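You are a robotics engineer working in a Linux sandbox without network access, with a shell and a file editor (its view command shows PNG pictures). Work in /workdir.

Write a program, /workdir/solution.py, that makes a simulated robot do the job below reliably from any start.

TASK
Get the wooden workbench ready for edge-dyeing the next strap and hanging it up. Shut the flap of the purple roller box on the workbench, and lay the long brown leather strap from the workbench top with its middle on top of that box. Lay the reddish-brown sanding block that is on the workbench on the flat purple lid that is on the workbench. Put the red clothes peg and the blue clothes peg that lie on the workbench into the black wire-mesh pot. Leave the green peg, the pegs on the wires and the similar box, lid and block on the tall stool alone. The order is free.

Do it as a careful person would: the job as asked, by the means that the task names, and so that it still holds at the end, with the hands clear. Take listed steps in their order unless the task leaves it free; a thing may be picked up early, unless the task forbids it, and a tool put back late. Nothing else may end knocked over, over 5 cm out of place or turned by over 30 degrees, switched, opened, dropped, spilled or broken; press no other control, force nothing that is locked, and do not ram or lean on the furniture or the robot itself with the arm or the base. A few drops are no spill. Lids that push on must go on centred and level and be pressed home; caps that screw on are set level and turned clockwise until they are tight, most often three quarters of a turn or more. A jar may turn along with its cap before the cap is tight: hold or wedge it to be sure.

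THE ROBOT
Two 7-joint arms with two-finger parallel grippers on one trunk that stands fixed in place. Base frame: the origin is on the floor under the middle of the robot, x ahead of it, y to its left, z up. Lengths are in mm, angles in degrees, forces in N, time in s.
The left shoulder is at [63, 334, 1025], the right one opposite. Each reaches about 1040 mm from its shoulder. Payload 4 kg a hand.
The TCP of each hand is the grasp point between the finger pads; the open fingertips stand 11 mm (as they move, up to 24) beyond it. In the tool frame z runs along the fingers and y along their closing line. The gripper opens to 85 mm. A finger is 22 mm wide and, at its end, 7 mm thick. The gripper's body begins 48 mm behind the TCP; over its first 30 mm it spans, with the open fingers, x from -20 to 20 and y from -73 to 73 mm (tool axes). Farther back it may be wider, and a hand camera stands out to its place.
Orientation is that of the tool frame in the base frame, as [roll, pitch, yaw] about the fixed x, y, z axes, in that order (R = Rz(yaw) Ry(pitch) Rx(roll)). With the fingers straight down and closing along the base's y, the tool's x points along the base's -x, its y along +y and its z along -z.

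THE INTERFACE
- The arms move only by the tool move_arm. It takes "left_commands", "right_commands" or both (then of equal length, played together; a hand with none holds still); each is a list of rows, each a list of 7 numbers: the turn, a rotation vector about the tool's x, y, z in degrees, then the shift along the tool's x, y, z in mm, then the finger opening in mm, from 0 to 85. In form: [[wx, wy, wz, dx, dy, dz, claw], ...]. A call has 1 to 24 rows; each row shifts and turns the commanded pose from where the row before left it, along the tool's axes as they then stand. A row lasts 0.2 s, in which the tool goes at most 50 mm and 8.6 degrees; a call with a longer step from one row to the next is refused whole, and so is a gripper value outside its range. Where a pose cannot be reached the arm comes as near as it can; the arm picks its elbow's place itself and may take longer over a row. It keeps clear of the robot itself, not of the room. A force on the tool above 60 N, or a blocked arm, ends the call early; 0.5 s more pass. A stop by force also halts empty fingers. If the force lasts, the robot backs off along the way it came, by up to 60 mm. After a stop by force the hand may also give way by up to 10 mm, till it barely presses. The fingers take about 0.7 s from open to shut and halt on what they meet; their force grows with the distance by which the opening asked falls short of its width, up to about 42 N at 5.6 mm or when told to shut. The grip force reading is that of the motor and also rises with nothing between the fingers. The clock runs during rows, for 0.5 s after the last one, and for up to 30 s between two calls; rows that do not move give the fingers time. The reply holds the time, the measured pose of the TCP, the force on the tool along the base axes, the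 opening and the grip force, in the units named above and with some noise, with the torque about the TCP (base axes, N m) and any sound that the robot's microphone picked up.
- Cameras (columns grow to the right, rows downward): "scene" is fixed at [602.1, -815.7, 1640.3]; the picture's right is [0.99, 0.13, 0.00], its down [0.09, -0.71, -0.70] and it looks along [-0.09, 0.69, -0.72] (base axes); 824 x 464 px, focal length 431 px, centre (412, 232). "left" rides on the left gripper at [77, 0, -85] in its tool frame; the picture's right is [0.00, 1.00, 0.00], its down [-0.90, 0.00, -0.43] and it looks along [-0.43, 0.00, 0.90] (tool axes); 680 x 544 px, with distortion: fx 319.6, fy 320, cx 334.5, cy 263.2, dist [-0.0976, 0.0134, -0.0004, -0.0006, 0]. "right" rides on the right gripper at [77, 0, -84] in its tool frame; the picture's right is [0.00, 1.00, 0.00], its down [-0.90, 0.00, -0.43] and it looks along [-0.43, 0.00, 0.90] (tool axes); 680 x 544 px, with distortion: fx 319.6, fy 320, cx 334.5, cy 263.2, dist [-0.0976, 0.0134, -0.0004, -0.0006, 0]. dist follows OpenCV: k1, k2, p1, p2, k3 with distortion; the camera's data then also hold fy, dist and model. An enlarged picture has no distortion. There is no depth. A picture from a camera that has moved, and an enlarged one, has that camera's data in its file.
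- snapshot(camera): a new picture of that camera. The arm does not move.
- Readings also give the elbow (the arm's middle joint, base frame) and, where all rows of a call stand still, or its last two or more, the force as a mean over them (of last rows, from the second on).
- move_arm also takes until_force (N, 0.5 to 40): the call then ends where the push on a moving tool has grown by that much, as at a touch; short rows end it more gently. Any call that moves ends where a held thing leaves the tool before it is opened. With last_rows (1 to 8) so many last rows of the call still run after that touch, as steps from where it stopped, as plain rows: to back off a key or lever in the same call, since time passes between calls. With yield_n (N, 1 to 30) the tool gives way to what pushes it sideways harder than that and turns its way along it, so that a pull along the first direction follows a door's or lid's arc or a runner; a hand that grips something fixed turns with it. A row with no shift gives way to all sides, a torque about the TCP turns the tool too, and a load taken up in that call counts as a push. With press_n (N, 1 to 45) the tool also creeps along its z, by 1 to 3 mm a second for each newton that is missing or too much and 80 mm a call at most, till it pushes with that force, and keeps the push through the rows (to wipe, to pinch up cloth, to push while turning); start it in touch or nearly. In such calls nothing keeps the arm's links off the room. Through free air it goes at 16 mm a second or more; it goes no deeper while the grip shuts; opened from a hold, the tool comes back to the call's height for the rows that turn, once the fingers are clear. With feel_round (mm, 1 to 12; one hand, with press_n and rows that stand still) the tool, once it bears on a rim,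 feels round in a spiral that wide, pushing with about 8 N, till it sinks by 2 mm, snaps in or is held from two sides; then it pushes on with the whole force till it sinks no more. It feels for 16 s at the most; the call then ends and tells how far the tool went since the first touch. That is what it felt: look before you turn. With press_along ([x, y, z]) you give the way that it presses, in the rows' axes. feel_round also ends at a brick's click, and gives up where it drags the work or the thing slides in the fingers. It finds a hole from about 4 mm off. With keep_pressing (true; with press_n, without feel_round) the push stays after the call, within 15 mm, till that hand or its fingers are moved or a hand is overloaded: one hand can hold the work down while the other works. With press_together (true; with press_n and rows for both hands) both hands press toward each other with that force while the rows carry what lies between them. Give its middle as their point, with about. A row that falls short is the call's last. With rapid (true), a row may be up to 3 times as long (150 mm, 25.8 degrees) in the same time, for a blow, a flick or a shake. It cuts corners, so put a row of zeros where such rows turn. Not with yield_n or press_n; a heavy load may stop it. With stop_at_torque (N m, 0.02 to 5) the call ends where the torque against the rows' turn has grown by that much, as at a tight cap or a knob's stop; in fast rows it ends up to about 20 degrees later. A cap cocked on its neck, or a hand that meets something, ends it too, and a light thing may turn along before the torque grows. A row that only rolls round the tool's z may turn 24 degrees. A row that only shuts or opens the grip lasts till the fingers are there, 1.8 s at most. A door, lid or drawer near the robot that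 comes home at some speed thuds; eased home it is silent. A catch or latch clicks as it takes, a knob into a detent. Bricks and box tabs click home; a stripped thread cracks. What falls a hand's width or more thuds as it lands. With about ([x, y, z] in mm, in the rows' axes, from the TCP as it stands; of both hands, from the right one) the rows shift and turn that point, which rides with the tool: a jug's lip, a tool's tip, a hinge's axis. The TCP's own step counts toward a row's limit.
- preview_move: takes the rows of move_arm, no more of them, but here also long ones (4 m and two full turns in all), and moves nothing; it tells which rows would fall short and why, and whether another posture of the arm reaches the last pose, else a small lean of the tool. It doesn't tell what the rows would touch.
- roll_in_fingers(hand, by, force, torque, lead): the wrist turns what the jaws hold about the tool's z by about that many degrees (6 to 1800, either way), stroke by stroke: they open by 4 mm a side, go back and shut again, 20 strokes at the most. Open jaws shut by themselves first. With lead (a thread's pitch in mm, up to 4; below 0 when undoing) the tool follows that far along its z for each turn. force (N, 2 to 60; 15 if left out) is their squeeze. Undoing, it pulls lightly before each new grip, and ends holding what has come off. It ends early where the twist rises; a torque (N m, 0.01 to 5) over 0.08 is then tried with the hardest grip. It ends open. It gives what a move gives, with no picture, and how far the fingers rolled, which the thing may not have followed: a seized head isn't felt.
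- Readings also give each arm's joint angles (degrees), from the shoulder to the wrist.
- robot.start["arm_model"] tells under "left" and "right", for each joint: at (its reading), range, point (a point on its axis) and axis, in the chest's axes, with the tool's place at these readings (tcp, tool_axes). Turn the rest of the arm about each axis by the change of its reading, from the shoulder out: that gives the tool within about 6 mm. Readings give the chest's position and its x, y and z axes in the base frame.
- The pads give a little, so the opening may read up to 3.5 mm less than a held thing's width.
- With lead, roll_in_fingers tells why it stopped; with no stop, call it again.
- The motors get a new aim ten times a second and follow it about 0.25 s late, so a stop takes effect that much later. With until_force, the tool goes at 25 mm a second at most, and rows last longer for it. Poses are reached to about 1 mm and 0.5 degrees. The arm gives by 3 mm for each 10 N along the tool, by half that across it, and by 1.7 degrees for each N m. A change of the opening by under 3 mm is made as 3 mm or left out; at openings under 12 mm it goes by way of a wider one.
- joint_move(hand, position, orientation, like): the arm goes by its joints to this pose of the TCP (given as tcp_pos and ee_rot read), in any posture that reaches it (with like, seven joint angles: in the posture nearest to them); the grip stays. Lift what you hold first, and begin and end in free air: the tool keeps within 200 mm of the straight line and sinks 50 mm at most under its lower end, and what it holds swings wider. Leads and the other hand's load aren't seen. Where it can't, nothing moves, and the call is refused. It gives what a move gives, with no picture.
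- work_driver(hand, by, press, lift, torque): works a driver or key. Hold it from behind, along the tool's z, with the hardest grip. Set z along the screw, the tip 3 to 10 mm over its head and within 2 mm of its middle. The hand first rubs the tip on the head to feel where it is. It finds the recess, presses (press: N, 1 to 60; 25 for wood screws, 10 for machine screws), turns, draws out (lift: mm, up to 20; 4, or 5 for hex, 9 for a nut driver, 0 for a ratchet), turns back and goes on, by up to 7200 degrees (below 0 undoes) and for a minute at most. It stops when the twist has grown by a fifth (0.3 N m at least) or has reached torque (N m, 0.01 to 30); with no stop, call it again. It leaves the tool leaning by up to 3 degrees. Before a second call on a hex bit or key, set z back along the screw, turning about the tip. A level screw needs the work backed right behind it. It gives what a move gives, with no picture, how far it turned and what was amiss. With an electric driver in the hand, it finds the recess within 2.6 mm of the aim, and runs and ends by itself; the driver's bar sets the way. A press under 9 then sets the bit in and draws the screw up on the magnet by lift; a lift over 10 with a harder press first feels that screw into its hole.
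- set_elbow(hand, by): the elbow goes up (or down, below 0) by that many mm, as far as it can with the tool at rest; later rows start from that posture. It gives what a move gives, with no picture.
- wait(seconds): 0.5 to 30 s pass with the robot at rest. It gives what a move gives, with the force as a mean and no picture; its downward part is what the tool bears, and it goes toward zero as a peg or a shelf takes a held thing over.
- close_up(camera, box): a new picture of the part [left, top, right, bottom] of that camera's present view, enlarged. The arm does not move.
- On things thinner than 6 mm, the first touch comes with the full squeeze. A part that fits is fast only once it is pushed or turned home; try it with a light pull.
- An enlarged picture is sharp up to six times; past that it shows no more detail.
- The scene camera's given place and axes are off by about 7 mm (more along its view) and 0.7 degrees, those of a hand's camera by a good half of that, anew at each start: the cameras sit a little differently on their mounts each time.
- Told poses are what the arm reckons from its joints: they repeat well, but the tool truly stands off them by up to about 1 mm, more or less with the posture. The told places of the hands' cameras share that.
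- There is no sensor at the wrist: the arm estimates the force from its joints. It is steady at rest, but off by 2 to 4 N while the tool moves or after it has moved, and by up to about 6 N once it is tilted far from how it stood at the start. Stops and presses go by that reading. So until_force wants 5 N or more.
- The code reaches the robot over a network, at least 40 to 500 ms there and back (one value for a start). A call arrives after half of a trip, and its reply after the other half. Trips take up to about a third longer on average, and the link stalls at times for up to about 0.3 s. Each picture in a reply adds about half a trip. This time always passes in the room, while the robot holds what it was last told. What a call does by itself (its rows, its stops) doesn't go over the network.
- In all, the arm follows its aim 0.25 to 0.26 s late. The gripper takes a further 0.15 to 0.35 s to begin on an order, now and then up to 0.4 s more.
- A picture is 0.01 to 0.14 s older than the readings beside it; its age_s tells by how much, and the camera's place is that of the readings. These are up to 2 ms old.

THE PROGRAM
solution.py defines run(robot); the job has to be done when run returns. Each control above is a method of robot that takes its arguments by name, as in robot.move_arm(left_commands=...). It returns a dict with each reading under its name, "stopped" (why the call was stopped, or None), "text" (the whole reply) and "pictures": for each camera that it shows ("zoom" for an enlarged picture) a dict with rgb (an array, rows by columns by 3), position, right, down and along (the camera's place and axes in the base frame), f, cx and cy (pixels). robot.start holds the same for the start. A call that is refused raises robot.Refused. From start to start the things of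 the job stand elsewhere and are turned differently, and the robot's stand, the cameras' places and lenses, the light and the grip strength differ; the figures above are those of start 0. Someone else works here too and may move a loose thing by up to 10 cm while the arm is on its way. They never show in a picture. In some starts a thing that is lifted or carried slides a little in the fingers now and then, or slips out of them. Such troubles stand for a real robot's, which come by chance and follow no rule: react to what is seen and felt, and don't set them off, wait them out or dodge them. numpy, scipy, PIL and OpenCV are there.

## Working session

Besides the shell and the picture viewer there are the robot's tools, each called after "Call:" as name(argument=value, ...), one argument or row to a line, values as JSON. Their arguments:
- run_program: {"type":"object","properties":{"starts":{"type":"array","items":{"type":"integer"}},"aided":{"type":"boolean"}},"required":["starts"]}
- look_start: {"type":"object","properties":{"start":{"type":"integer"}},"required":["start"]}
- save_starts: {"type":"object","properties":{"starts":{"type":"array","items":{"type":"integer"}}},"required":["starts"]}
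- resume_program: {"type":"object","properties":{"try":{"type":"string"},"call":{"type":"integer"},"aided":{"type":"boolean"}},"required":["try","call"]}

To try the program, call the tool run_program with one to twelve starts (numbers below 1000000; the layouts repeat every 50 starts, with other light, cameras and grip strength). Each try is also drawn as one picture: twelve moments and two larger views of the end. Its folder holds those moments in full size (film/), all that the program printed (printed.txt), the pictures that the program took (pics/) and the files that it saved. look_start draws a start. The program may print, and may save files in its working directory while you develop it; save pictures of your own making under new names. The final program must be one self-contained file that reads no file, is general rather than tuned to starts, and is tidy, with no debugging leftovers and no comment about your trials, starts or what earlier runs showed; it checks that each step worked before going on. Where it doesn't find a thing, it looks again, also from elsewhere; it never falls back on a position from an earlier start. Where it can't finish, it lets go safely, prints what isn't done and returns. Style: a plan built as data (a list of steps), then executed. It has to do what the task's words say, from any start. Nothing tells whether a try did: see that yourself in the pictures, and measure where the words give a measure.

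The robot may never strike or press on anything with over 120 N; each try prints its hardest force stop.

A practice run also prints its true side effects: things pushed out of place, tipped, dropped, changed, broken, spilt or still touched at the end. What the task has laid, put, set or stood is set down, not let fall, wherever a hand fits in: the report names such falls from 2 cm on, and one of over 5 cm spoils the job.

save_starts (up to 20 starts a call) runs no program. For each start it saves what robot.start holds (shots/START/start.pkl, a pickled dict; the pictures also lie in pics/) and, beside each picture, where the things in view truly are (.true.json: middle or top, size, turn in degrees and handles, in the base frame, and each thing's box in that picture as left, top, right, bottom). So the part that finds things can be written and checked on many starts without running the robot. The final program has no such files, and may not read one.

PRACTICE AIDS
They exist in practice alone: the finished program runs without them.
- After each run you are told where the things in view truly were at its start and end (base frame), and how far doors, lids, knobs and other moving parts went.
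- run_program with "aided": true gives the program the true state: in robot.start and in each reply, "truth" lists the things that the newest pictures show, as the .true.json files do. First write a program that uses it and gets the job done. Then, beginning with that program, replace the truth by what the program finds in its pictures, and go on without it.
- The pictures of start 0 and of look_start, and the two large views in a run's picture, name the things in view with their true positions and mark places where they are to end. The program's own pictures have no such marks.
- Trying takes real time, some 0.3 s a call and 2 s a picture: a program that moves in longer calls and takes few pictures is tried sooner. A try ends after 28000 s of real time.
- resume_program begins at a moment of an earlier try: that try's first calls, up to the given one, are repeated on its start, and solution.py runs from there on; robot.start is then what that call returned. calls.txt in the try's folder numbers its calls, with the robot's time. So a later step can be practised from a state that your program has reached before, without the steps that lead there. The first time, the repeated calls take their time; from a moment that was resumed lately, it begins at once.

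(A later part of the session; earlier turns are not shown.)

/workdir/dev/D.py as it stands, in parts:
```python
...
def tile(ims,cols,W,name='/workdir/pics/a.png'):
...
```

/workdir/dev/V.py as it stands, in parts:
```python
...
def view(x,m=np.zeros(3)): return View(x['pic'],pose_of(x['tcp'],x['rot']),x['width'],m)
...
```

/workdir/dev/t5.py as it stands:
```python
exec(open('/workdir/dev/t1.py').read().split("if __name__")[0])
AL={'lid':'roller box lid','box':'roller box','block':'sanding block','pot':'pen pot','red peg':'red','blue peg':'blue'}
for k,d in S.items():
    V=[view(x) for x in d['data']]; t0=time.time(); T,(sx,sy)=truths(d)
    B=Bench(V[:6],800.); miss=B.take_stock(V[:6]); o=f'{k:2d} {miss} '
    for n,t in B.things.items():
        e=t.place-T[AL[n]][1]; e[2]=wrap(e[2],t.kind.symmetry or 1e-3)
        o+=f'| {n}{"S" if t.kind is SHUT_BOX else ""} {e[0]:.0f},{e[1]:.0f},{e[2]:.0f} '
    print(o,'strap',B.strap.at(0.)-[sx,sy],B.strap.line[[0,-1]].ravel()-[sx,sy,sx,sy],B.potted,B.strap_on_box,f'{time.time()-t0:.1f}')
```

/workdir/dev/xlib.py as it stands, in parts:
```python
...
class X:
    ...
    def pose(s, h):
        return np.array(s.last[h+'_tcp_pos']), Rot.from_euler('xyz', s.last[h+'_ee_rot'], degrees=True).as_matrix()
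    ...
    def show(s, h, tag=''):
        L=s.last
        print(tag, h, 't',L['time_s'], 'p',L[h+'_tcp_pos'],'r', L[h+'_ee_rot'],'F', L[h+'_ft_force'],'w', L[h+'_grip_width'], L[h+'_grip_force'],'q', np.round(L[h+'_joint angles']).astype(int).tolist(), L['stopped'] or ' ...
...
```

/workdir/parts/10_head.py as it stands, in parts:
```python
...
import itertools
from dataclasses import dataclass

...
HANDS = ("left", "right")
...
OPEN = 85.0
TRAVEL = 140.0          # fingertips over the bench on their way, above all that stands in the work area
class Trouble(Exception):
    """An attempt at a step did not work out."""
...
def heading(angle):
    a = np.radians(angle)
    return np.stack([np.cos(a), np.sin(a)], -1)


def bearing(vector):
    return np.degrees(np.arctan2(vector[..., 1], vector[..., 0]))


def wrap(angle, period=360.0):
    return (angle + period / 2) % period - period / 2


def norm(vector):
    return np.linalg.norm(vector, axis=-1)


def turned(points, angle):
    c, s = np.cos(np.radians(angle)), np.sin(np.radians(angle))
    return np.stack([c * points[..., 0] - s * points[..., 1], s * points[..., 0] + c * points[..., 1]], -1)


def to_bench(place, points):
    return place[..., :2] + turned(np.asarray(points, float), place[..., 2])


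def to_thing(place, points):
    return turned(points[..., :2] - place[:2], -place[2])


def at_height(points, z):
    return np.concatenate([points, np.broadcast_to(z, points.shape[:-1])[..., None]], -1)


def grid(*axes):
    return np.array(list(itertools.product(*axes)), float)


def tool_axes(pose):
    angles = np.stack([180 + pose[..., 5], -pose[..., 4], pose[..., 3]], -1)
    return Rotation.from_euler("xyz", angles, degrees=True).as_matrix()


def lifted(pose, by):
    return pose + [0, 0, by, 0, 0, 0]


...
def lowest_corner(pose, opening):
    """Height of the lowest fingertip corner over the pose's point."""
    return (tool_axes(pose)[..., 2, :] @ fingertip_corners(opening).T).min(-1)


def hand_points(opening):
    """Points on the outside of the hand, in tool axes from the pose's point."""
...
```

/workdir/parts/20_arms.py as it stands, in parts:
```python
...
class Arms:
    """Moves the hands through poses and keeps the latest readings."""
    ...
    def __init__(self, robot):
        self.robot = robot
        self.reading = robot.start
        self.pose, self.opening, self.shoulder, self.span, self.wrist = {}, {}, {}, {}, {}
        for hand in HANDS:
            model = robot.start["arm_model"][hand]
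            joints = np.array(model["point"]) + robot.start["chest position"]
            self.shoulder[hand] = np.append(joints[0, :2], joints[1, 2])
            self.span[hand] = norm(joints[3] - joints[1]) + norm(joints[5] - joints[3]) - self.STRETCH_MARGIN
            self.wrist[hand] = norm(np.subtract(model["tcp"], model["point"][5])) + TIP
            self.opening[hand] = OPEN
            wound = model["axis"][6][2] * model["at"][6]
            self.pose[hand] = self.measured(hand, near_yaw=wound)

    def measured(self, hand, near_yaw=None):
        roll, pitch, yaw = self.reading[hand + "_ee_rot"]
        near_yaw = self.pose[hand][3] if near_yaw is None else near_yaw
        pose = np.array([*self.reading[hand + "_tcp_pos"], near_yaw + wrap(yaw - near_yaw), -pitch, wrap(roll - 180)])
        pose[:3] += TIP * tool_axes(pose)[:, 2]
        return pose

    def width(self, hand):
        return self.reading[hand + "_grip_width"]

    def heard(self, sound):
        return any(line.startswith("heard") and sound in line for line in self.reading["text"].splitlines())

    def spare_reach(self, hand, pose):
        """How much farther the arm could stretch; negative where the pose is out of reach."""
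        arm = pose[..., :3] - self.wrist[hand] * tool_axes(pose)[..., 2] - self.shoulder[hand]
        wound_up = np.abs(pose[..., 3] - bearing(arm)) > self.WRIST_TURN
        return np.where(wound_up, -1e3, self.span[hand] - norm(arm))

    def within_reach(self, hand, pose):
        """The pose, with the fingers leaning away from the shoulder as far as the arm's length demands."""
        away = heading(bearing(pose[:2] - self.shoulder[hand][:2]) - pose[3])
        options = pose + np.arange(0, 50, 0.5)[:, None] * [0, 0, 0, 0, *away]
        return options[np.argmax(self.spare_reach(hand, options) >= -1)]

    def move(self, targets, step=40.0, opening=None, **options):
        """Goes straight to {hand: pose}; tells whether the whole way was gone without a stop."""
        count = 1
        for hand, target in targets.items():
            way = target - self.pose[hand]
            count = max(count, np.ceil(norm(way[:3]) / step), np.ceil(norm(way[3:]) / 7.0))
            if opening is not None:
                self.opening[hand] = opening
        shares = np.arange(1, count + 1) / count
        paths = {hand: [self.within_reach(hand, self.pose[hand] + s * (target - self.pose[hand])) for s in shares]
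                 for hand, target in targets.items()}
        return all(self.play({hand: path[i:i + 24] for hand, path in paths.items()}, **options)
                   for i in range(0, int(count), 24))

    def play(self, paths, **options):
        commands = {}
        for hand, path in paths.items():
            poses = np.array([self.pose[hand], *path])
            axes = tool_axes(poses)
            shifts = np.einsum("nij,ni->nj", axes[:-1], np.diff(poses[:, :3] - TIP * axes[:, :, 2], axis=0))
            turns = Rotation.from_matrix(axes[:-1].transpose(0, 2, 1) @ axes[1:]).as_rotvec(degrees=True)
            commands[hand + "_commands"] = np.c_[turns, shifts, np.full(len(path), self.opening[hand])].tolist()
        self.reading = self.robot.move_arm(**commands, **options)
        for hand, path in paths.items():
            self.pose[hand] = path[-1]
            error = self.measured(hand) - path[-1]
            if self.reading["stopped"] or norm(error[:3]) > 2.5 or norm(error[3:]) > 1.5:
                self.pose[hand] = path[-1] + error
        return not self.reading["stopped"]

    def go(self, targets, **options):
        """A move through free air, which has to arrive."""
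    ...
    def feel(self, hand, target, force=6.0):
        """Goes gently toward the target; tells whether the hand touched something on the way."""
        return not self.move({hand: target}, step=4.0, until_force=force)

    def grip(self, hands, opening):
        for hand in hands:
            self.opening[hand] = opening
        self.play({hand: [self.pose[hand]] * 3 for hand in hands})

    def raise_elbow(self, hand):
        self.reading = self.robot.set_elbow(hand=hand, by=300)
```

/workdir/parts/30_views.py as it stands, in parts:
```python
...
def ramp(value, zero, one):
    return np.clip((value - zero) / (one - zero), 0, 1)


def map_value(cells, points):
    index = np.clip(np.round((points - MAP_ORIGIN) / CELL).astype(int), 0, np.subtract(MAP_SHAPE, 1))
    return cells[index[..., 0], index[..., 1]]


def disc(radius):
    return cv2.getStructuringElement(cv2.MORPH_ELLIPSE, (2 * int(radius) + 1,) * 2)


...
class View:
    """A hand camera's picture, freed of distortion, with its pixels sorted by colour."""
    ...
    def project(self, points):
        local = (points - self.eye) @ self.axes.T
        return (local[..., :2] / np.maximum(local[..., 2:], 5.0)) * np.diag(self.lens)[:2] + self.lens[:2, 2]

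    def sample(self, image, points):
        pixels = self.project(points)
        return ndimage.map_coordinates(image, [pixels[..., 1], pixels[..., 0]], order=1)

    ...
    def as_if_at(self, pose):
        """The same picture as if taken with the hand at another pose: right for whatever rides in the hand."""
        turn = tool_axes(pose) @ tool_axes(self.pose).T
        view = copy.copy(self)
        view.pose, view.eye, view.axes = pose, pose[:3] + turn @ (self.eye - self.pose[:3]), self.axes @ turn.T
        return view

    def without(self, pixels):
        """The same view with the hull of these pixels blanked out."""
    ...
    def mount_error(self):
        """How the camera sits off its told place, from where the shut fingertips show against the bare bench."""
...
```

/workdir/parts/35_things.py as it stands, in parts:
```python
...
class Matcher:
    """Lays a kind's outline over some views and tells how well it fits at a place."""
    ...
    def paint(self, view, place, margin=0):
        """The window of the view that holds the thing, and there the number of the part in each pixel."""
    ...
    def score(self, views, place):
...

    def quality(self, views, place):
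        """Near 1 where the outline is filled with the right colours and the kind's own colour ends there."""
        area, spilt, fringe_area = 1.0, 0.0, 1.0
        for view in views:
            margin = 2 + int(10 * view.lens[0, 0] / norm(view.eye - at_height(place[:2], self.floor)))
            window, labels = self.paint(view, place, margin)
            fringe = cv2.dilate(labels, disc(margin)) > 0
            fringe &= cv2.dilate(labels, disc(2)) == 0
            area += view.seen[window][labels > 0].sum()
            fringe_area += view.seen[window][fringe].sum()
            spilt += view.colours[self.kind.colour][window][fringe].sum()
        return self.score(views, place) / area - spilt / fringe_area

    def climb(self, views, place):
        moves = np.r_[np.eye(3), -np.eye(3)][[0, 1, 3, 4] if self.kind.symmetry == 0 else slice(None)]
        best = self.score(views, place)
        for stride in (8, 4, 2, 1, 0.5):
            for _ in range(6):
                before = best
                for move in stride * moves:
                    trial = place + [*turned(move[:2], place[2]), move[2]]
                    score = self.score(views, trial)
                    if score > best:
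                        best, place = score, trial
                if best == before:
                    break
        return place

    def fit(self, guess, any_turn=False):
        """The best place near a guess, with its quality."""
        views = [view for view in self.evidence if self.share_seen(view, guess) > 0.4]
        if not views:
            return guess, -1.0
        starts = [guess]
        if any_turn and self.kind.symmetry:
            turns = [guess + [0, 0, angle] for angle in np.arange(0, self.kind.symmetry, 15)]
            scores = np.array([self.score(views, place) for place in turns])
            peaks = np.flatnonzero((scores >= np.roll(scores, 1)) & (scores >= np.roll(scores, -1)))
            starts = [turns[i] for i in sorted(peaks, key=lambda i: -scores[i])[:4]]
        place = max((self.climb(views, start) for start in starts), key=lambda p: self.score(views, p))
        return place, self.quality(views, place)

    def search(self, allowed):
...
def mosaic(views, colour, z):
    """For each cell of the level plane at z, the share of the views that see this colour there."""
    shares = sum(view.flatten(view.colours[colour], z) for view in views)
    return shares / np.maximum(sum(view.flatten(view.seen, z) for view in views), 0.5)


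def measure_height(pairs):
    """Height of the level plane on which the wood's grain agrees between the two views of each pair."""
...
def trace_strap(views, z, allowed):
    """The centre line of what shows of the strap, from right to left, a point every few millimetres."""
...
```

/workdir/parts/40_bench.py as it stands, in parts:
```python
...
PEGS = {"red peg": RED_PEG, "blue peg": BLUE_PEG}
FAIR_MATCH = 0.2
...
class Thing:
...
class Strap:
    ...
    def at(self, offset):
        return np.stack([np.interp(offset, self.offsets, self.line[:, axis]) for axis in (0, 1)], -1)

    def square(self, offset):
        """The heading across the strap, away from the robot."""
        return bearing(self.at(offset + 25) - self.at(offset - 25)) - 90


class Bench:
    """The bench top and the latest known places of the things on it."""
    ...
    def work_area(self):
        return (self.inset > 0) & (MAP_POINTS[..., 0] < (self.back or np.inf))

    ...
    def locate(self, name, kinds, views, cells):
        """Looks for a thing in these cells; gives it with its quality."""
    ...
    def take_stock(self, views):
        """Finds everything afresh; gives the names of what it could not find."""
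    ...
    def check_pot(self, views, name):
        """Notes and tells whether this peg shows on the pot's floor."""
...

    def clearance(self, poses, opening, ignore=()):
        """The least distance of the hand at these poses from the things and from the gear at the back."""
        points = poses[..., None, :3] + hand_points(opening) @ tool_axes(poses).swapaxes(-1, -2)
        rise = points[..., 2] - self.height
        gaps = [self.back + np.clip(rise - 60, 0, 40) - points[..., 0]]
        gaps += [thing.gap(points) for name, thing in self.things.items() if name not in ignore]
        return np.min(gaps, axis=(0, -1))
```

```bash
cd /workdir && python3 - <<'EOF'
s=open('parts/35_things.py').read()
i=s.index('    def quality(self'); j=s.index('    def climb')
s=s[:i]+'''    def quality(self, view, place):
        """Near 1 where the outline is filled with the right colours and the kind's own colour ends there."""
        margin = 3 + int(10 * view.lens[0, 0] / norm(view.eye - at_height(place[:2], self.floor)))
        window, labels = self.paint(view, place, margin)
        fringe = (cv2.dilate(labels, disc(margin)) > 0) & (cv2.dilate(labels, disc(2)) == 0)
        seen, own = view.seen[window], view.colours[self.kind.colour][window]
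        return self.score([view], place) / (seen[labels > 0].sum() + 1) - own[fringe].sum() / (seen[fringe].sum() + 1)

'''+s[j:]
s=s.replace('''        return place, self.quality(views, place)
''','''        return place, np.mean(sorted(self.quality(view, place) for view in views)[(len(views) - 1) // 2:])
''')
open('parts/35_things.py','w').write(s)

s=open('parts/20_arms.py').read()
s=s.replace('''        paths = {hand: [self.within_reach(hand, self.pose[hand] + s * (target - self.pose[hand])) for s in shares]
                 for hand, target in targets.items()}
        return all(self.play({hand: path[i:i + 24] for hand, path in paths.items()}, **options)
                   for i in range(0, int(count), 24))
''','''        return self.follow({hand: self.pose[hand] + shares[:, None] * (target - self.pose[hand])
                            for hand, target in targets.items()}, **options)

    def follow(self, paths, **options):
        """Goes through {hand: poses}, a pose a row; tells whether the whole way was gone without a stop."""
        paths = {hand: [self.within_reach(hand, pose) for pose in path] for hand, path in paths.items()}
        return all(self.play({hand: path[i:i + 24] for hand, path in paths.items()}, **options)
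                   for i in range(0, max(map(len, paths.values())), 24))
''')
s=s.replace('''    def raise_elbow(self, hand):''','''    def press(self, hands, force, openings):
        """Pushes straight down with this force while the fingers go through these openings."""
        commands = {hand + "_commands": [[0.0] * 6 + [opening] for opening in openings] for hand in hands}
        down = -tool_axes(self.pose[hands[0]])[2]
        self.reading = self.robot.move_arm(**commands, press_n=force, press_along=down.tolist())
        for hand in hands:
            self.opening[hand], self.pose[hand] = openings[-1], self.measured(hand)

    def settle(self):
        self.reading = self.robot.wait(seconds=0.5)

    def raise_elbow(self, hand):''')
open('parts/20_arms.py','w').write(s)
EOF
python3 dev/t5.py | cut -c1-150; grep -n "stopped in row" runs/007_start17/calls.txt | head -3; head -c 1500 runs/007_start17/calls.txt
```

```text
 1 [] | lid -0,-1,0 | box -1,1,-1 | pot -0,0,-0 | block 3,-1,-0 | red peg 1,-0,1 | blue peg 0,-1,1  strap [-9.4  0.1] [   8.8 -437.    11.   437. ] se
 0 [] | lid -5,6,0 | box -4,4,0 | pot -5,-10,0 | block -1,4,0 | red peg -3,-1,2 | blue peg -4,2,2  strap [-13.3   1. ] [   6.  -439.     6.1  441. ] s
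15 [] | lid -7,3,-1 | box -4,2,-2 | pot 1,-1,0 | block 0,1,0 | red peg 2,-6,0 | blue peg 1,-2,2  strap [-14.8  -5.2] [   9.3 -445.    -0.7  435. ] set
19 [] | lid -1,2,0 | box 0,8,-2 | pot -4,2,0 | block -5,3,-0 | red peg -1,-1,0 | blue peg -0,1,0  strap [-10.2  -0.1] [   5.8 -439.     1.4  439. ] se
 3 [] | lid -0,2,0 | box -4,3,-2 | pot -3,-1,0 | block -3,7,-0 | red peg -0,-2,2 | blue peg -1,-0,2  strap [-9.9 -1. ] [   6.9 -439.     7.1  437. ] s
52 [] | lid 4,4,-1 | box -3,0,-2 | pot -4,-6,0 | block 6,2,-1 | red peg -2,-4,0 | blue peg 3,-0,-4  strap [-4. -2.] [   5.4 -443.1   13.9  438.9] set(
55 [] | lid 0,3,-0 | box 0,5,-2 | pot -2,5,0 | block -3,4,0 | red peg -1,3,-0 | blue peg 0,1,0  strap [-6.8  4. ] [   5.8 -437.     7.   445. ] set() 
61 [] | lid -4,6,1 | box -3,2,0 | pot -3,4,0 | block -2,5,0 | red peg -3,3,0 | blue peg -3,3,1  strap [-11.7   5. ] [   2.8 -433.1    7.5  442.9] set(
 8 [] | lid -2,1,-1 | box -7,0,-0 | pot -3,-2,0 | block -2,-0,2 | red peg -4,-1,0 | blue peg -3,-1,1  strap [-13.3  -2. ] [   3.1 -439.     3.1  435. 
 9 [] | lid 1,1,0 | box 6,-4,-1 | pot 6,-4,0 | block 4,-2,2 | red peg 8,-6,0 | blue peg 8,-6,2  strap [-9.6 -4.2] [  15.3 -445.     4.4  437. ] set() 
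1 3.7 s move_arm
2 7.7 s move_arm
3 10.8 s move_arm
4 14.4 s move_arm
5 15.6 s move_arm
6 18.1 s move_arm
7 21.0 s move_arm
8 22.5 s move_arm
9 25.9 s move_arm
10 27.4 s move_arm
11 29.4 s move_arm
12 31.3 s move_arm
13 34.5 s move_arm
14 36.7 s move_arm
15 36.9 s snapshot
16 39.5 s move_arm
17 41.9 s move_arm
18 42.1 s snapshot
19 42.4 s snapshot
20 42.8 s snapshot
21 47.8 s move_arm
22 48.1 s snapshot
23 50.3 s move_arm
24 50.5 s snapshot
25 54.2 s move_arm
26 54.4 s snapshot
27 56.7 s move_arm
28 56.9 s snapshot
29 59.0 s move_arm
30 59.3 s snapshot
31 60.9 s move_arm
32 63.8 s move_arm
33 64.0 s snapshot
34 69.9 s wait
35 70.1 s snapshot
```

```bash
cd /workdir && python3 - <<'EOF'
s=open('parts/20_arms.py').read()
s=s.replace('''        self.reading = robot.start
''','''        self.reading, self.clicks = robot.start, 0
''')
s=s.replace('''    def heard(self, sound):
        return any(line.startswith("heard") and sound in line for line in self.reading["text"].splitlines())
''','''    def note(self, reading):
        self.reading = reading
        self.clicks += any(line.startswith("heard") and "click" in line for line in reading["text"].splitlines())
''')
import re
s=s.replace("self.reading = self.robot.move_arm(**commands, **options)","self.note(self.robot.move_arm(**commands, **options))")
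s=s.replace("self.reading = self.robot.move_arm(**commands, press_n=force, press_along=down.tolist())","self.note(self.robot.move_arm(**commands, press_n=force, press_along=down.tolist()))")
s=s.replace("self.reading = self.robot.wait(seconds=0.5)","self.note(self.robot.wait(seconds=0.5))")
s=s.replace("self.reading = self.robot.set_elbow(hand=hand, by=300)","self.note(self.robot.set_elbow(hand=hand, by=300))")
open('parts/20_arms.py','w').write(s.rstrip()+'\n')
EOF
cat > parts/50_worker.py <<'EOF'


# ---------------------------------------------------------------- looking, reaching, holding

SIDE = {"left": 1.0, "right": -1.0}
LEANS = grid(np.arange(-15, 34, 3), np.arange(-24, 25, 3))

# Poses of the left hand; the right one takes their mirror image.
UNWOUND = [450, 330, 1130, 0, 10, 0]
REST = [420, 400, 1100, 0, 25, 0]
VANTAGES = ([[450, 330, 1100, 0, 35, 0], [660, 170, 1070, 0, 22, 0], [660, 400, 1070, 0, 22, 0]],
            [[560, 520, 1050, 0, 15, 0], [720, 300, 1040, 0, 28, 0], [540, 130, 1060, 0, 20, 0]])


def both(pose, hands=HANDS):
    return {hand: np.array(pose) * [1, SIDE[hand], 1, SIDE[hand], 1, SIDE[hand]] for hand in hands}


def stood_off(pose, back, up):
    """The pose drawn back against its heading, and raised."""
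    shift = np.zeros_like(pose)
    shift[..., :2], shift[..., 2] = -back * heading(pose[..., 3]), up
    return pose + shift


def with_leans(options):
    """Every row of options with every lean of the hand: gives the rows' columns, then pitch and roll."""
    return np.c_[np.repeat(options, len(LEANS), axis=0), np.tile(LEANS, (len(options), 1))].T


def crowding(clearance):
    return np.where(clearance < 2, np.inf, 50 * ramp(clearance, 25, 2) ** 2)


@dataclass
class Hold:
    """A thing in a hand: it stands as `thing` says when the hand is at `pose`."""
    name: str
    pose: np.ndarray
    thing: Thing = None

    def in_tool(self, points):
        return (points - self.pose[:3]) @ tool_axes(self.pose)

    def corners(self, pose):
        corners = np.concatenate([part.corners for part in self.thing.kind.parts])
        points = at_height(to_bench(self.thing.place, corners[:, :2]), self.thing.floor + corners[:, 2])
        return pose[..., None, :3] + self.in_tool(points) @ tool_axes(pose).swapaxes(-1, -2)


class Worker:
    """What all steps share: looking, choosing poses, getting there, and letting go safely."""

    GUARD = 10.0            # a push of this much ends a way down

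    def __init__(self, robot):
        self.robot, self.arms = robot, Arms(robot)
        self.mount_error = {hand: np.zeros(3) for hand in HANDS}
        self.bench, self.holds = None, {}

    def view(self, hand):
        picture = self.robot.snapshot(camera=hand)["pictures"][hand]
        return View(picture, self.arms.measured(hand), self.arms.width(hand), self.mount_error[hand])

    def look_round(self, vantages):
        views = []
        for pose in vantages:
            self.arms.go(both(pose), opening=OPEN)
            views += [self.view(hand) for hand in HANDS]
        return views

    def get_bearings(self):
        """Finds the bench, then tries each hand's camera and the bench's height against the fingertips."""
        self.arms.go(both(UNWOUND))
        for hand in HANDS:
            self.arms.raise_elbow(hand)
        views = self.look_round(VANTAGES[0])
        self.bench = Bench(views, measure_height(list(zip(views[:2] * 2, views[2:]))))
        bare = ndimage.distance_transform_edt((mosaic(views, "wood", self.bench.height) > 0.8) & (self.bench.inset > 0))
        heights = [self.try_hand(hand, CELL * bare) for hand in HANDS]
        self.bench.height = np.mean(heights)

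    def try_hand(self, hand, room):
        arms, height = self.arms, self.bench.height
        merit = np.minimum(room, 110) - 0.1 * norm(MAP_POINTS - [620, 400 * SIDE[hand]])
        for _ in range(3):
            spot = MAP_POINTS[np.unravel_index(np.argmax(merit), MAP_SHAPE)]
            merit[norm(MAP_POINTS - spot) < 80] = -np.inf
            pose = np.array([*spot, height, 0, 15, 0])
            try:
                self.hover({hand: pose}, opening=0.0, up=70)
                arms.settle()
                self.mount_error[hand] += self.view(hand).mount_error()
                self.hover({hand: pose}, up=20)
                touched = arms.feel(hand, lifted(pose, -12))
                felt = arms.pose[hand][2] + lowest_corner(arms.pose[hand], 0.0)
                if touched and abs(felt - height) < 12:
                    height = felt
                    break
            except Trouble as trouble:
                print(f"trying the {hand} hand: {trouble}")
        self.park([hand])
        return height

    def survey(self):
        """Finds everything afresh, from further places too if something does not show."""
        self.rise(HANDS)
        views = []
        for vantages in VANTAGES:
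            views += self.look_round(vantages)
            missing = self.bench.take_stock(views)
            if not missing:
                return
        if "pot" in self.bench.things and PEGS.keys() & set(missing):
            self.look_into_pot()

    def look_into_pot(self):
        pot = self.bench.things["pot"]
        hand = "left" if pot.place[1] > 0 else "right"
        self.hover({hand: np.array([*pot.place[:2], pot.top, 0, 15, 0])}, back=20, up=60)
        view = self.view(hand)
        self.bench.follow([view], "pot")
        for name in PEGS.keys() - self.bench.things.keys():
            self.bench.check_pot([view], name)

    def watch(self, hand, name):
        """Renews the place of a thing, of its neighbours and of what the hand holds; looks wider if it is gone."""
        here = self.arms.pose[hand]
        for back, pitch in ((None, None), (40, 0), (170, 18), (60, 18)):
            if back is not None:
                pose = np.array([*self.bench.things[name].place[:2], self.bench.height, here[3], pitch, 0])
                self.hover({hand: pose}, back=back, up=230)
            view = self.see_past_hold(hand, self.view(hand))
            for other in self.bench.things.keys() - {name}:
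                self.bench.follow([view], other, least_seen=0.95)
            if self.bench.follow([view], name):
                return
        raise Trouble(f"the {name} is not where it was")

    def see_past_hold(self, hand, view):
        """Renews how the held thing sits in the fingers, and blanks it out of the view."""
        if hand not in self.holds:
            return view
        self.check_grip(hand)
        hold = self.holds[hand]
        place, quality = Matcher(hold.thing.kind, [view.as_if_at(hold.pose)], hold.thing.floor).fit(hold.thing.place)
        if quality > FAIR_MATCH:
            hold.thing.place = place
        return view.without(view.project(hold.corners(view.pose)))

    def check_grip(self, hand):
        if self.arms.width(hand) < 0.8:
            raise Trouble(f"the {hand} hand does not hold the {self.holds[hand].name}")

    def choose(self, hands, poses, cost, clearance):
        """The hand, and the number of the cheapest pose, that is within reach and keeps clear of things."""
        best = (np.inf, None, None)
        for hand in hands:
            way = poses - self.arms.pose[hand]
            total = cost + 0.03 * abs(way[:, 3]) + 0.01 * norm(way[:, :2]) - 0.04 * SIDE[hand] * poses[:, 1]
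            reachable = np.flatnonzero(self.arms.spare_reach(hand, poses) >= 0)
            order = reachable[np.argsort(total[reachable])]
            for i in range(0, len(order), 200):
                batch = order[i:i + 200]
                if total[batch[0]] >= best[0]:
                    break
                full = total[batch] + crowding(clearance(batch))
                best = min(best, (full.min(), hand, batch[full.argmin()]), key=lambda choice: choice[0])
        if best[1] is None:
            raise Trouble("no hand can get there")
        return best[1:]

    def rise(self, hands):
        travel = self.bench.height + TRAVEL
        low = {hand: lifted(self.arms.pose[hand], travel - self.arms.pose[hand][2])
               for hand in hands if self.arms.pose[hand][2] < travel - 3}
        if low:
            self.arms.go(low, step=25.0)

    def park(self, hands):
        away = [hand for hand in hands if norm(self.arms.pose[hand] - both(REST)[hand]) > 10]
        if away:
            self.rise(away)
            self.arms.go(both(REST, away))

    def hover(self, targets, back=0.0, up=0.0, opening=None, direct=False):
        """Goes to a place off the targets: across at the travel height, unless it is near or direct, and gently down."""
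        arms, travel = self.arms, self.bench.height + TRAVEL
        goals = {hand: stood_off(pose, back, up) for hand, pose in targets.items()}
        self.park([hand for hand in HANDS if hand not in goals])
        if not direct and not all(self.is_near(arms.pose[hand], goal) for hand, goal in goals.items()):
            self.rise(goals)
            arms.go({hand: lifted(goal, max(travel - goal[2], 0)) for hand, goal in goals.items()}, opening=opening)
        if any(norm(arms.pose[hand] - arms.within_reach(hand, goal)) > 1 for hand, goal in goals.items()):
            arms.go(goals, step=5.0, opening=opening, until_force=self.GUARD)

    @staticmethod
    def is_near(pose, other):
        return norm(pose[:2] - other[:2]) < 15 and abs(pose[3] - other[3]) < 16

    def home_in(self, name, plan, stages, opening=None, hands=HANDS):
        """Closes in on a planned pose by stages of (back, up), looking at the thing and planning anew at each."""
        hand, pose = plan(hands)
        for _ in range(5):
            for number, (back, up) in enumerate(stages):
                self.hover({hand: pose}, back, up, opening, direct=number > 0)
                looked_from = self.arms.pose[hand]
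                self.watch(hand, name)
                before, (hand, pose) = pose, plan([hand])
                if not (self.is_near(before, pose) and self.is_near(looked_from, self.arms.pose[hand])):
                    break
            else:
                return hand, pose
        raise Trouble(f"the {name} does not stay in its place")

    def let_go(self):
        """Sets down whatever the hands still hold, and brings them up."""
        for hand, hold in list(self.holds.items()):
            if self.arms.width(hand) < 0.8:
                del self.holds[hand]
        if self.holds:
            targets = {hand: self.bare_spot(hand, hold) for hand, hold in self.holds.items()}
            high = max(self.arms.pose[hand][2] - pose[2] for hand, pose in targets.items())
            if not all(self.is_near(self.arms.pose[hand], pose) for hand, pose in targets.items()):
                self.rise(targets)
                self.arms.move({hand: lifted(pose, max(high, TRAVEL)) for hand, pose in targets.items()})
            self.arms.move(targets, step=5.0, until_force=self.GUARD)
            self.arms.grip(list(targets), min(OPEN, max(map(self.arms.width, targets)) + 25))
            self.holds = {}
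        self.rise(HANDS)

    def bare_spot(self, hand, hold):
        """A pose near the hand at which it can set its load on the bench."""
        here = self.arms.pose[hand]
        shifts = grid(np.arange(-200, 201, 20), np.arange(-200, 201, 20))
        poses = here + np.c_[shifts, np.zeros((len(shifts), 4))]
        poses[:, 2] = hold.pose[2] - (hold.thing.floor - self.bench.height if hold.thing else -5)
        cost = norm(shifts - (0 if hold.thing else 120 * SIDE[hand] * heading(here[3] + 90)))
        cost += 1e3 * (map_value(self.bench.inset, poses[:, :2]) < 50)
        cost += 1e3 * (self.arms.spare_reach(hand, poses) < -30)
        cost += 1e3 * (self.bench.clearance(poses, OPEN if hold.thing else 40.0) < 20)
        return poses[np.argmin(cost)]
EOF
cat > parts/60_job.py <<'EOF'


# ---------------------------------------------------------------- the steps

@dataclass
class Grasp:
    """How a kind of thing is taken from above."""
    spots: tuple            # along the thing, the best first
    askew: tuple            # turns of the hand against the thing that still work
    opening: float
    width: float
    over_floor: float


PEG_GRASP = Grasp((3,), (0, -15, 15, -30, 30, -45, 45), 46.0, 26.0, 1.5)
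BLOCK_GRASP = Grasp((0, -12, 12, -24, 24), (0, -10, 10, -20, 20), 80.0, 54.0, 3.0)

PINCH_OPENING = 40.0
PINCH_PITCH = 24.0
PINCH_FOLD = 14.0           # length of strap that goes into the fold on the inner side of a pinch
PINCH_OFFSETS = np.arange(390.0, 180.0, -20.0)
STRAP_CARRY, STRAP_SLACK = 200.0, 8.0


@dataclass
class Lane:
    """Where the strap is to lie: its middle and turn, and for each hand where it holds and lets go."""
    place: np.ndarray
    offsets: dict
    heights: dict


def strap_pose(point, z, yaw, roll=0.0):
    """The pose whose near fingertip corners, which make the pinch, stand at this point and height."""
    pose = np.stack(np.broadcast_arrays(point[..., 0], point[..., 1], z, yaw, PINCH_PITCH, roll), -1)
    pose[..., :3] += 9 * tool_axes(pose)[..., 0]
    return pose


def strap_holding(place, offset, z, slack=0.0, roll=0.0):
    """The pose of the hand that holds the strap at this offset from its middle, the middle being at this place."""
    side = np.sign(offset)
    reach = offset - side * (PINCH_FOLD + slack / 2)
    return strap_pose(place[..., :2] + reach[..., None] * heading(place[..., 2] + 90), z, place[..., 2], -side * roll)


class Job(Worker):
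    def __init__(self, robot):
        super().__init__(robot)
        self.flap_pressed_home = False

    def require(self, names):
        known = self.bench.things.keys() | ({"strap"} if self.bench.strap else set())
        if not known >= set(names):
            raise Trouble("not found: " + ", ".join(sorted(set(names) - known)))

    # ---- the flap

    def flap_is_shut(self):
        return self.flap_pressed_home and "box" in self.bench.things and self.bench.things["box"].kind is SHUT_BOX

    def flap_way(self, start, along, over_hinge):
        """From a pose behind the flap, the pose this far in front of the hinge and over it."""
        box = self.bench.things["box"]
        aside = np.clip(to_thing(box.place, start[..., :2])[..., 1], HINGE[1] - 15, HINGE[1] + 15)
        pose = start.copy()
        pose[..., :2] = to_bench(box.place, np.stack(np.broadcast_arrays(HINGE[0] + along, aside), -1))
        pose[..., 2] = box.floor + HINGE[2] + over_hinge - lowest_corner(start, 0.0)
        return pose

    def plan_flap(self, hands):
        box = self.bench.things["box"]
        behind, aside, turn, pitch, roll = with_leans(grid([48, 42], np.arange(-30, 31, 10), np.arange(-120, 121, 30)))
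        points = to_bench(box.place, HINGE[:2] + np.c_[-behind, aside])
        poses = np.c_[points, np.full(len(turn), box.floor + HINGE[2] + 38), wrap(box.place[2] + turn), pitch, roll]
        cost = 0.3 * abs(aside) + (48 - behind) + 0.08 * abs(turn) + 10 * (abs(turn) > 90) + 0.5 * np.hypot(pitch, roll)

        def clearance(batch):
            start = poses[batch]
            way = np.array([start, self.flap_way(start, 0, 38), self.flap_way(start, 44, 0)])
            behind_flap = Thing(OPEN_BOX, box.place, box.floor).gap(hand_at(start, 0.0)).min(-1)
            return np.minimum(self.bench.clearance(way, 0.0, ignore=["box"]).min(0), 4 * behind_flap)

        hand, best = self.choose(hands, poses, cost, clearance)
        return hand, poses[best]

    def shut_flap(self):
        """Pushes the flap over from behind with the shut fingers and presses it home."""
        arms = self.arms
        hand, start = self.home_in("box", self.plan_flap, [(0, 90), (0, 25)], opening=0.0)
        clicks = arms.clicks
        self.hover({hand: start}, direct=True)
        arms.go({hand: self.flap_way(start, 24, 36)}, step=5.0, until_force=self.GUARD)
        arms.move({hand: self.flap_way(start, 44, 18)}, step=5.0, until_force=self.GUARD)
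        touched = arms.feel(hand, self.flap_way(start, 44, -6), force=8.0)
        if not touched:
            raise Trouble("the flap was not under the fingers")
        for force in (14.0, 22.0, 32.0, 44.0):
            if arms.clicks == clicks:
                arms.press([hand], force, [0.0] * 8)
        self.flap_pressed_home = arms.clicks > clicks or arms.pose[hand][2] < self.flap_way(start, 44, 7)[2]
        self.look_over(hand, "box", [OPEN_BOX, SHUT_BOX])

    def look_over(self, hand, name, kinds):
        """Finds a thing afresh from above its last place."""
        bench = self.bench
        point = bench.things[name].place[:2]
        self.rise([hand])
        self.hover({hand: np.array([*point, bench.height, self.arms.pose[hand][3], 0, 0])}, back=25, up=170)
        view = self.view(hand)
        thing, quality = bench.locate(name, kinds, [view], bench.work_area() & (norm(MAP_POINTS - point) < 70))
        if quality <= FAIR_MATCH:
            raise Trouble(f"the {name} does not show where it should be")
        bench.things[name] = thing
        return view

    # ---- picking and placing

    def pick(self, name, grasp):
        arms, bench = self.arms, self.bench

        def plan(hands):
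            thing = bench.things[name]
            spot, askew, flip, pitch, roll = with_leans(grid(grasp.spots, grasp.askew, [0, 180]))
            points = to_bench(thing.place, np.c_[spot, 0 * spot])
            poses = np.c_[points, 0 * spot, wrap(thing.place[2] + askew + flip), pitch, roll]
            lowest = np.minimum(lowest_corner(poses, grasp.opening), lowest_corner(poses, grasp.width))
            poses[:, 2] = thing.floor + grasp.over_floor - lowest
            cost = 0.25 * abs(spot - grasp.spots[0]) + 0.4 * abs(askew) + 0.5 * abs(pitch) + abs(roll) + 0.05 * roll ** 2
            ignore = [other for other, under in bench.things.items() if other == name or under.top <= thing.floor + 1]
            hand, best = self.choose(hands, poses, cost, lambda batch: bench.clearance(poses[batch], grasp.opening, ignore))
            return hand, poses[best]

        hand, pose = self.home_in(name, plan, [(0, TRAVEL), (0, 36)], grasp.opening)
        self.hover({hand: pose}, up=20, direct=True)
        if arms.feel(hand, pose):
            if arms.pose[hand][2] > pose[2] + 4:
                raise Trouble(f"the fingers came down on something beside the {name}")
            arms.go({hand: lifted(arms.pose[hand], 1.5)})
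        arms.grip([hand], 0.0)
        self.holds[hand] = Hold(name, arms.pose[hand] * [1, 1, 1, 1, 1, 0], bench.things.pop(name))
        if not 0.3 * grasp.width < arms.width(hand) < grasp.width + 10:
            raise Trouble(f"the fingers did not close on the {name}")
        self.rise([hand])
        self.check_grip(hand)
        return hand

    def placings(self, hand, middle, yaws):
        """Poses that bring the middle of the held thing's underside to this point, with the thing's tilt at each."""
        hold = self.holds[hand]
        yaw, pitch, roll = with_leans(wrap(yaws)[:, None])
        poses = np.c_[np.zeros((len(yaw), 3)), yaw, pitch, roll]
        axes = tool_axes(poses)
        poses[:, :3] = middle - axes @ hold.in_tool(at_height(hold.thing.place[:2], hold.thing.floor))
        return poses, np.degrees(np.arccos(np.clip(axes[:, 2] @ tool_axes(hold.pose)[2], -1, 1)))

    # ---- the pegs

    def peg_is_potted(self, name):
        return name in self.bench.potted

    def pot_peg(self, name):
        """Takes the peg by its spring and lets it go as deep in the pot as the fingers get."""
        arms, bench = self.arms, self.bench
        hand = self.pick(name, PEG_GRASP)

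        def plan(hands):
            pot = bench.things["pot"]
            poses, tilt = self.placings(hand, at_height(pot.place[:2], pot.top - 27), np.arange(-120.0, 121.0, 15.0))
            cost = 0.2 * tilt + norm(poses[:, 4:])
            _, best = self.choose(hands, poses, cost, lambda batch: bench.clearance(poses[batch], 36.0, ["pot", *PEGS]))
            return hand, poses[best]

        for _ in range(4):
            _, pose = self.home_in("pot", plan, [(0, 70), (0, 40)], hands=[hand])
            self.hover({hand: pose}, up=36, direct=True)
            arms.feel(hand, pose, force=5.0)
            self.check_grip(hand)
            if arms.pose[hand][2] < pose[2] + 12 and self.is_in_pot(hand):
                break
            self.rise([hand])
        else:
            raise Trouble(f"the {name} does not go into the pot")
        arms.grip([hand], arms.width(hand) + 9)
        del self.holds[hand]
        self.rise([hand])
        self.look_into_pot()
        if name not in bench.potted:
            raise Trouble(f"the {name} does not show in the pot")

    def is_in_pot(self, hand):
        view = self.see_past_hold(hand, self.view(hand))
        held = self.holds[hand].corners(view.pose).mean(0)
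        return self.bench.follow([view], "pot") and norm(self.bench.things["pot"].place[:2] - held[:2]) < 20

    # ---- the block

    def block_is_on_lid(self):
        block, lid = self.bench.things.get("block"), self.bench.things.get("lid")
        return bool(block and lid and lid.gap(block.place[:2]) < -28)

    def lay_block(self):
        """Takes the block across its width and sets it on the middle of the lid, lengthwise if it can."""
        arms, bench = self.arms, self.bench
        hand = self.pick("block", BLOCK_GRASP)
        hold, last_stage = self.holds[hand], (45, 45)

        def plan(hands):
            lid = bench.things["lid"]
            lengthwise = lid.place[2] - hold.thing.place[2] + hold.pose[3]
            poses, tilt = self.placings(hand, at_height(lid.place[:2], lid.top), lengthwise + np.arange(0.0, 360.0, 15.0))
            cost = 3 * tilt + 0.25 * abs(wrap(poses[:, 3] - lengthwise, 180))

            def clearance(batch):
                way = np.array([poses[batch], stood_off(poses[batch], *last_stage)])
                load = bench.gap(hold.corners(way), ["lid"]).min(-1)
                return np.minimum(bench.clearance(way, BLOCK_GRASP.opening, ["lid"]), load).min(0)

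            return hand, poses[self.choose(hands, poses, cost, clearance)[1]]

        _, pose = self.home_in("lid", plan, [(80, 120), last_stage], hands=[hand])
        self.hover({hand: pose}, up=20, direct=True)
        touched = arms.feel(hand, lifted(pose, -10))
        self.check_grip(hand)
        if not touched:
            raise Trouble("the lid was not under the block")
        arms.grip([hand], BLOCK_GRASP.opening)
        del self.holds[hand]
        bench.things["block"] = replace(hold.thing, place=bench.things["lid"].place)
        bench.follow([self.look_over(hand, "block", [BLOCK])], "lid")

    # ---- the strap

    def strap_is_laid(self):
        return self.bench.strap_on_box

    def pinch_costs(self, hand, stage):
        """The offsets from the strap's middle at which this hand can pinch it, with their costs."""
        bench, strap = self.bench, self.bench.strap
        offsets = SIDE[hand] * PINCH_OFFSETS
        poses = strap_pose(strap.at(offsets), bench.height + 2, strap.square(offsets))
        way = np.array([[self.arms.within_reach(hand, pose) for pose in part] for part in (poses, stood_off(poses, *stage))])
        cost = 0.2 * (PINCH_OFFSETS[0] - PINCH_OFFSETS) + crowding(bench.clearance(way, PINCH_OPENING).min(0))
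        usable = (offsets > strap.offsets[0] + 35) & (offsets < strap.offsets[-1] - 35) & np.isfinite(cost)
        usable &= (map_value(bench.inset, strap.at(offsets)) > 25) & (self.arms.spare_reach(hand, way[0]) > -2)
        if not usable.any():
            raise Trouble(f"the {hand} hand cannot get at the strap")
        return dict(zip(offsets[usable], cost[usable]))

    def plan_lane(self, pinch_costs):
        """The best straight line across the box: off the pot, and if it can be, off the rest and on the bench."""
        bench, box = self.bench, self.bench.things["box"]
        turn, aside, along = grid(np.arange(-60, 61, 2.5), np.arange(-18, 19, 6), [-15, 0, 15]).T
        places = np.c_[box.place[:2] + turned(np.c_[aside, along], turn), turn]
        stations = np.linspace(-STRAP_LENGTH / 2, STRAP_LENGTH / 2, 89)
        points = places[:, None, :2] + stations[:, None] * heading(turn + 90)[:, None]
        overhang = (map_value(bench.inset, points) < 8).mean(-1) * STRAP_LENGTH
        costs = 0.1 * abs(turn) + (aside / 4.5) ** 2 + (along / 6) ** 2 + 0.5 * overhang + 8 * (overhang > 0)
        costs += crowding(bench.back - 10 - points[..., 0].max(-1))
        for name, thing in bench.things.items():
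            gap = thing.gap(points).min(-1) - STRAP_WIDTH / 2
            if name == "pot":
                costs += crowding(gap - 12)
            elif name != "box":
                costs += 6 * ramp(gap, 30, 8) + (15 if name == "block" else 35) * ramp(gap, 8, -5)

        best = (np.inf, None)
        for i in np.argsort(costs):
            if costs[i] >= best[0]:
                break
            total, lane = costs[i], Lane(places[i], {}, {})
            for hand, options in pinch_costs.items():
                offset, rise = grid(list(options), [7, 30, 48]).T
                poses = strap_holding(places[i], offset, bench.height + rise)
                cost = np.repeat(list(options.values()), 3) + 0.4 * rise + crowding(bench.clearance(poses, PINCH_OPENING))
                cost += 1e3 * (self.arms.spare_reach(hand, poses) < -30)
                total += cost.min()
                lane.offsets[hand], lane.heights[hand] = offset[cost.argmin()], bench.height + rise[cost.argmin()]
            best = min(best, (total, lane), key=lambda choice: choice[0])
        if best[0] > 1e3:
            raise Trouble("there is no room for the strap across the box")
        return best[1]

    def pinch_point(self, hand, offset):
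        """Where the hand's camera now shows this point of the strap."""
        bench, view = self.bench, self.view(hand)
        line = trace_strap([view], bench.height + 2, bench.work_area())
        point, end = bench.strap.at(offset), bench.strap.line[-1 if offset > 0 else 0]
        if line is None or norm(line - point).min() > 15:
            raise Trouble("the strap is not where it was")
        end_shows = view.sample(view.seen, at_height(end + grid([-20, 20], [-20, 20]), bench.height)).min() > 0.9
        if end_shows and norm(line[[0, -1]] - end).min() > 22:
            raise Trouble("the strap's end is not where it was")
        return line[norm(line - point).argmin()]

    def pinch_strap(self, offsets, stage):
        """Pinches up a fold near each end; gives the place of the straight line between the two."""
        arms, bench, strap = self.arms, self.bench, self.bench.strap

        def poses(points):
            return {hand: strap_pose(points[hand], bench.height + 2, strap.square(offsets[hand])) for hand in HANDS}

        self.hover(poses({hand: strap.at(offsets[hand]) for hand in HANDS}), *stage, opening=PINCH_OPENING)
        points = {hand: self.pinch_point(hand, offsets[hand]) for hand in HANDS}
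        self.hover(poses(points), up=12, direct=True)
        for hand, pose in poses(points).items():
            if not arms.feel(hand, lifted(pose, -8)) or arms.pose[hand][2] > pose[2] + 8:
                raise Trouble(f"the {hand} hand did not come down on the strap")
        arms.press(HANDS, 10.0, [PINCH_OPENING] * 2 + [0.0] * 6)
        self.holds = {hand: Hold("strap", pose) for hand, pose in poses(points).items()}
        for hand in HANDS:
            self.check_grip(hand)
        share = offsets["left"] / (offsets["left"] - offsets["right"])
        chord = points["right"] - points["left"]
        return np.append(points["left"] + share * chord, bearing(-chord) - 90)

    def carry_strap(self, offsets, start, goal, step=20.0, **options):
        """Moves both hands from one stand of (x, y, yaw, left z, right z, slack, roll) to another, strap taut."""
        way = abs(goal - start)
        count = int(np.ceil((norm(way[:2]) + np.radians(way[2]) * STRAP_LENGTH / 2 + way[3:5].max()) / step + way[6] / 6)) + 1
        stands = np.linspace(start, goal, count + 1)[1:]
        paths = {hand: strap_holding(stands[:, :3], np.full(count, offsets[hand]), stands[:, 3 + i], *stands[:, 5:].T)
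                 for i, hand in enumerate(HANDS)}
        arrived = self.arms.follow(paths, **options)
        for hand in HANDS:
            self.check_grip(hand)
        if not arrived:
            raise Trouble("carrying the strap was stopped: " + self.arms.reading["stopped"])
        return goal

    def lay_strap(self):
        """Lifts the strap near both ends, carries it taut over the box and lowers it across."""
        arms, bench, stage = self.arms, self.bench, (35, 70)
        self.survey()
        self.require(["strap", "box"])
        if bench.things["box"].kind is not SHUT_BOX:
            raise Trouble("the flap is still open")
        lane = self.plan_lane({hand: self.pinch_costs(hand, stage) for hand in HANDS})
        offsets, low, high = lane.offsets, bench.height + 8, bench.height + STRAP_CARRY
        place = self.pinch_strap(offsets, stage)
        arms.go({hand: strap_holding(place, offsets[hand], low, STRAP_SLACK) for hand in HANDS}, step=5.0)
        stand = self.carry_strap(offsets, np.r_[place, low, low, STRAP_SLACK, 0], np.r_[place, high, high, STRAP_SLACK, 0])
        for _ in range(3):
            stand = self.carry_strap(offsets, stand, np.r_[lane.place, high, high, STRAP_SLACK, 14])
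            views = [self.view(hand) for hand in HANDS]
            before = {name: thing.place for name, thing in bench.things.items()}
            for name in before:
                bench.follow(views, name, least_seen=0.7)
            if all(norm((bench.things[name].place - was)[:2]) < 12 for name, was in before.items()):
                break
            lane = self.plan_lane({hand: {offsets[hand]: 0.0} for hand in HANDS})
        stand = self.carry_strap(offsets, stand, np.r_[lane.place, high - 50, high - 50, STRAP_SLACK, 0])
        heights = [lane.heights[hand] for hand in HANDS]
        self.carry_strap(offsets, stand, np.r_[lane.place, heights, STRAP_SLACK / 2, 0], step=5.0, until_force=15.0)
        arms.grip(HANDS, PINCH_OPENING)
        self.holds = {}
        self.survey()
EOF
cat > parts/70_plan.py <<'EOF'


# ---------------------------------------------------------------- the plan

@dataclass
class Step:
    title: str
    needs: tuple
    action: object
    is_done: object
    arguments: tuple = ()


PLAN = [
    Step("shut the flap of the roller box", ("box",), Job.shut_flap, Job.flap_is_shut),
    Step("put the red peg into the pot", ("red peg", "pot"), Job.pot_peg, Job.peg_is_potted, ("red peg",)),
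    Step("put the blue peg into the pot", ("blue peg", "pot"), Job.pot_peg, Job.peg_is_potted, ("blue peg",)),
    Step("lay the sanding block on the lid", ("block", "lid"), Job.lay_block, Job.block_is_on_lid),
    Step("lay the strap across the roller box", (), Job.lay_strap, Job.strap_is_laid),
]
ATTEMPTS = 4
ROUNDS = 3


def carry_out(job, step):
    """Tries a step until it is seen to be done; after a mishap it lets go and looks the bench over."""
    for _ in range(ATTEMPTS):
        if step.is_done(job, *step.arguments):
            return
        try:
            job.require(step.needs)
            step.action(job, *step.arguments)
        except (Trouble, job.robot.Refused) as trouble:
            print(f"{step.title}: {trouble}")
            job.let_go()
            job.survey()


def run(robot):
    job = Job(robot)
    undone = PLAN
    try:
        job.get_bearings()
        job.survey()
        for _ in range(ROUNDS):
            for step in undone:
                carry_out(job, step)
            undone = [step for step in PLAN if not step.is_done(job, *step.arguments)]
            if not undone:
                break
        job.park(HANDS)
    except (Trouble, robot.Refused) as trouble:
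        print("giving up:", trouble)
        job.let_go()
    for step in undone:
        print("not done:", step.title)
    if not undone:
        print("all steps are done")
EOF
python3 - <<'EOF'
s=open('/workdir/parts/10_head.py').read()
s=s.replace("from dataclasses import dataclass","from dataclasses import dataclass, replace")
s=s.rstrip()+'''


def hand_at(poses, opening):
    return poses[..., None, :3] + hand_points(opening) @ tool_axes(poses).swapaxes(-1, -2)
'''
s=s.replace('''    return Rotation.from_euler("xyz", angles, degrees=True).as_matrix()''','''    return Rotation.from_euler("xyz", angles.reshape(-1, 3), degrees=True).as_matrix().reshape(*pose.shape[:-1], 3, 3)''')
open('/workdir/parts/10_head.py','w').write(s+'\n')
s=open('/workdir/parts/40_bench.py').read()
i=s.index('    def clearance(')
s=s[:i]+'''    def gap(self, points, ignore=()):
        """Distance of points from the nearest thing, the gear at the back included."""
        back = (self.back or np.inf) + np.clip(points[..., 2] - self.height - 60, 0, 40) - points[..., 0]
        return np.min([back] + [thing.gap(points) for name, thing in self.things.items() if name not in ignore], axis=0)

    def clearance(self, poses, opening, ignore=()):
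        return self.gap(hand_at(poses, opening), ignore).min(-1)
'''
open('/workdir/parts/40_bench.py','w').write(s)
EOF
cat > dev/debug.py <<'EOF'


# ================= development only
import pickle, time as _time, traceback as _tb
np.set_printoptions(precision=1, suppress=True, linewidth=220)
_LOG = open('log.txt', 'w'); _PICS = []; _TRUTH = {}
def _log(*a): print(*a, file=_LOG, flush=True)
def _wrap(cls, name, show=lambda self, a, k, r: ''):
    f = getattr(cls, name)
    def g(self, *a, **k):
        r = f(self, *a, **k)
        _log(name, show(self, a, k, r)); return r
    setattr(cls, name, g)
def _note(self, reading, _f=Arms.note):
    _f(self, reading)
    _log(f"   t{reading['time_s']:.1f}", *[f"{h[0]} {self.measured(h)} w{self.width(h):.1f} F{np.array(reading[h+'_ft_force'])}" for h in HANDS],
         (reading['stopped'] or '')[:70], [l for l in reading['text'].splitlines() if l.startswith('heard')] or '')
Arms.note = _note
def _view(self, hand):
    r = self.robot.snapshot(camera=hand); p = r['pictures'][hand]
    a = (p, self.arms.measured(hand), self.arms.width(hand), self.mount_error[hand].copy())
    q = dict(p); q['rgb'] = cv2.imencode('.png', p['rgb'])[1]
    _PICS.append((q, *a[1:], hand, r.get('truth')))
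    _log('view', len(_PICS) - 1, hand, [(t['name'][-8:], np.array(t['centre']).astype(int).tolist(), t.get('yaw', t.get('now'))) for t in r.get('truth') or [] if t['name'] not in ('peg jaw', 'dye roller') and t['centre'][1] < 700] if _VERBOSE else '')
    return View(*a)
_VERBOSE = True
Worker.view = _view
def _fit(self, guess, any_turn=False, _f=Matcher.fit):
    r = _f(self, guess, any_turn)
    if not any_turn and r[1] > -1: _log('     fit', self.kind.colour, self.kind.height, guess, '->', r[0], f'q{r[1]:.2f}')
    return r
Matcher.fit = _fit
_wrap(Bench, 'locate', lambda s, a, k, r: f'{a[0]} {r[0].place} floor {r[0].floor:.0f} q{r[1]:.2f}' + (' shut' if r[0].kind is SHUT_BOX else ''))
_wrap(Bench, 'take_stock', lambda s, a, k, r: f'missing {r} potted {s.potted} on box {s.strap_on_box} strap ' + (f'{s.strap.at(0.)} {s.strap.line[[0,-1]].ravel()} {s.strap.offsets[[0,-1]]}' if s.strap else 'none'))
_wrap(Bench, 'check_pot', lambda s, a, k, r: f'{a[1]} {r}')
_wrap(Worker, 'try_hand', lambda s, a, k, r: f'{a[0]} height {r:.1f} (seen {s.bench.height}) mount {s.mount_error[a[0]]}')
_wrap(Worker, 'choose', lambda s, a, k, r: f'{r[0]} {a[1][r[1]]} cost {a[2][r[1]]:.1f} clear {a[3](np.array([r[1]]))}')
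_wrap(Job, 'plan_lane', lambda s, a, k, r: f'{r}')
_wrap(Job, 'pinch_point', lambda s, a, k, r: f'{a} {r} survey {s.bench.strap.at(a[1])}')
_print = print
def print(*a, **k):
    _print(*a, **k)
    if 'file' not in k: _print('PRINT', *a, file=_LOG, flush=True)
_carry = carry_out
def carry_out(job, step):
    _log('==== STEP', step.title); _carry(job, step)
_run = run
def run(robot):
    try: _run(robot)
    except Exception: print(_tb.format_exc()[-900:])
    pickle.dump(_PICS, open('views.pkl', 'wb'))
EOF
cat > build.sh <<'EOF'
#!/bin/sh
cd /workdir; cat parts/[0-9]*.py > solution.py
if [ "$1" != final ]; then cat dev/debug.py $1 >> solution.py; fi
python3 -m py_compile solution.py && wc -l solution.py
EOF
chmod +x build.sh; ./build.sh
```

```text
1431 solution.py
```

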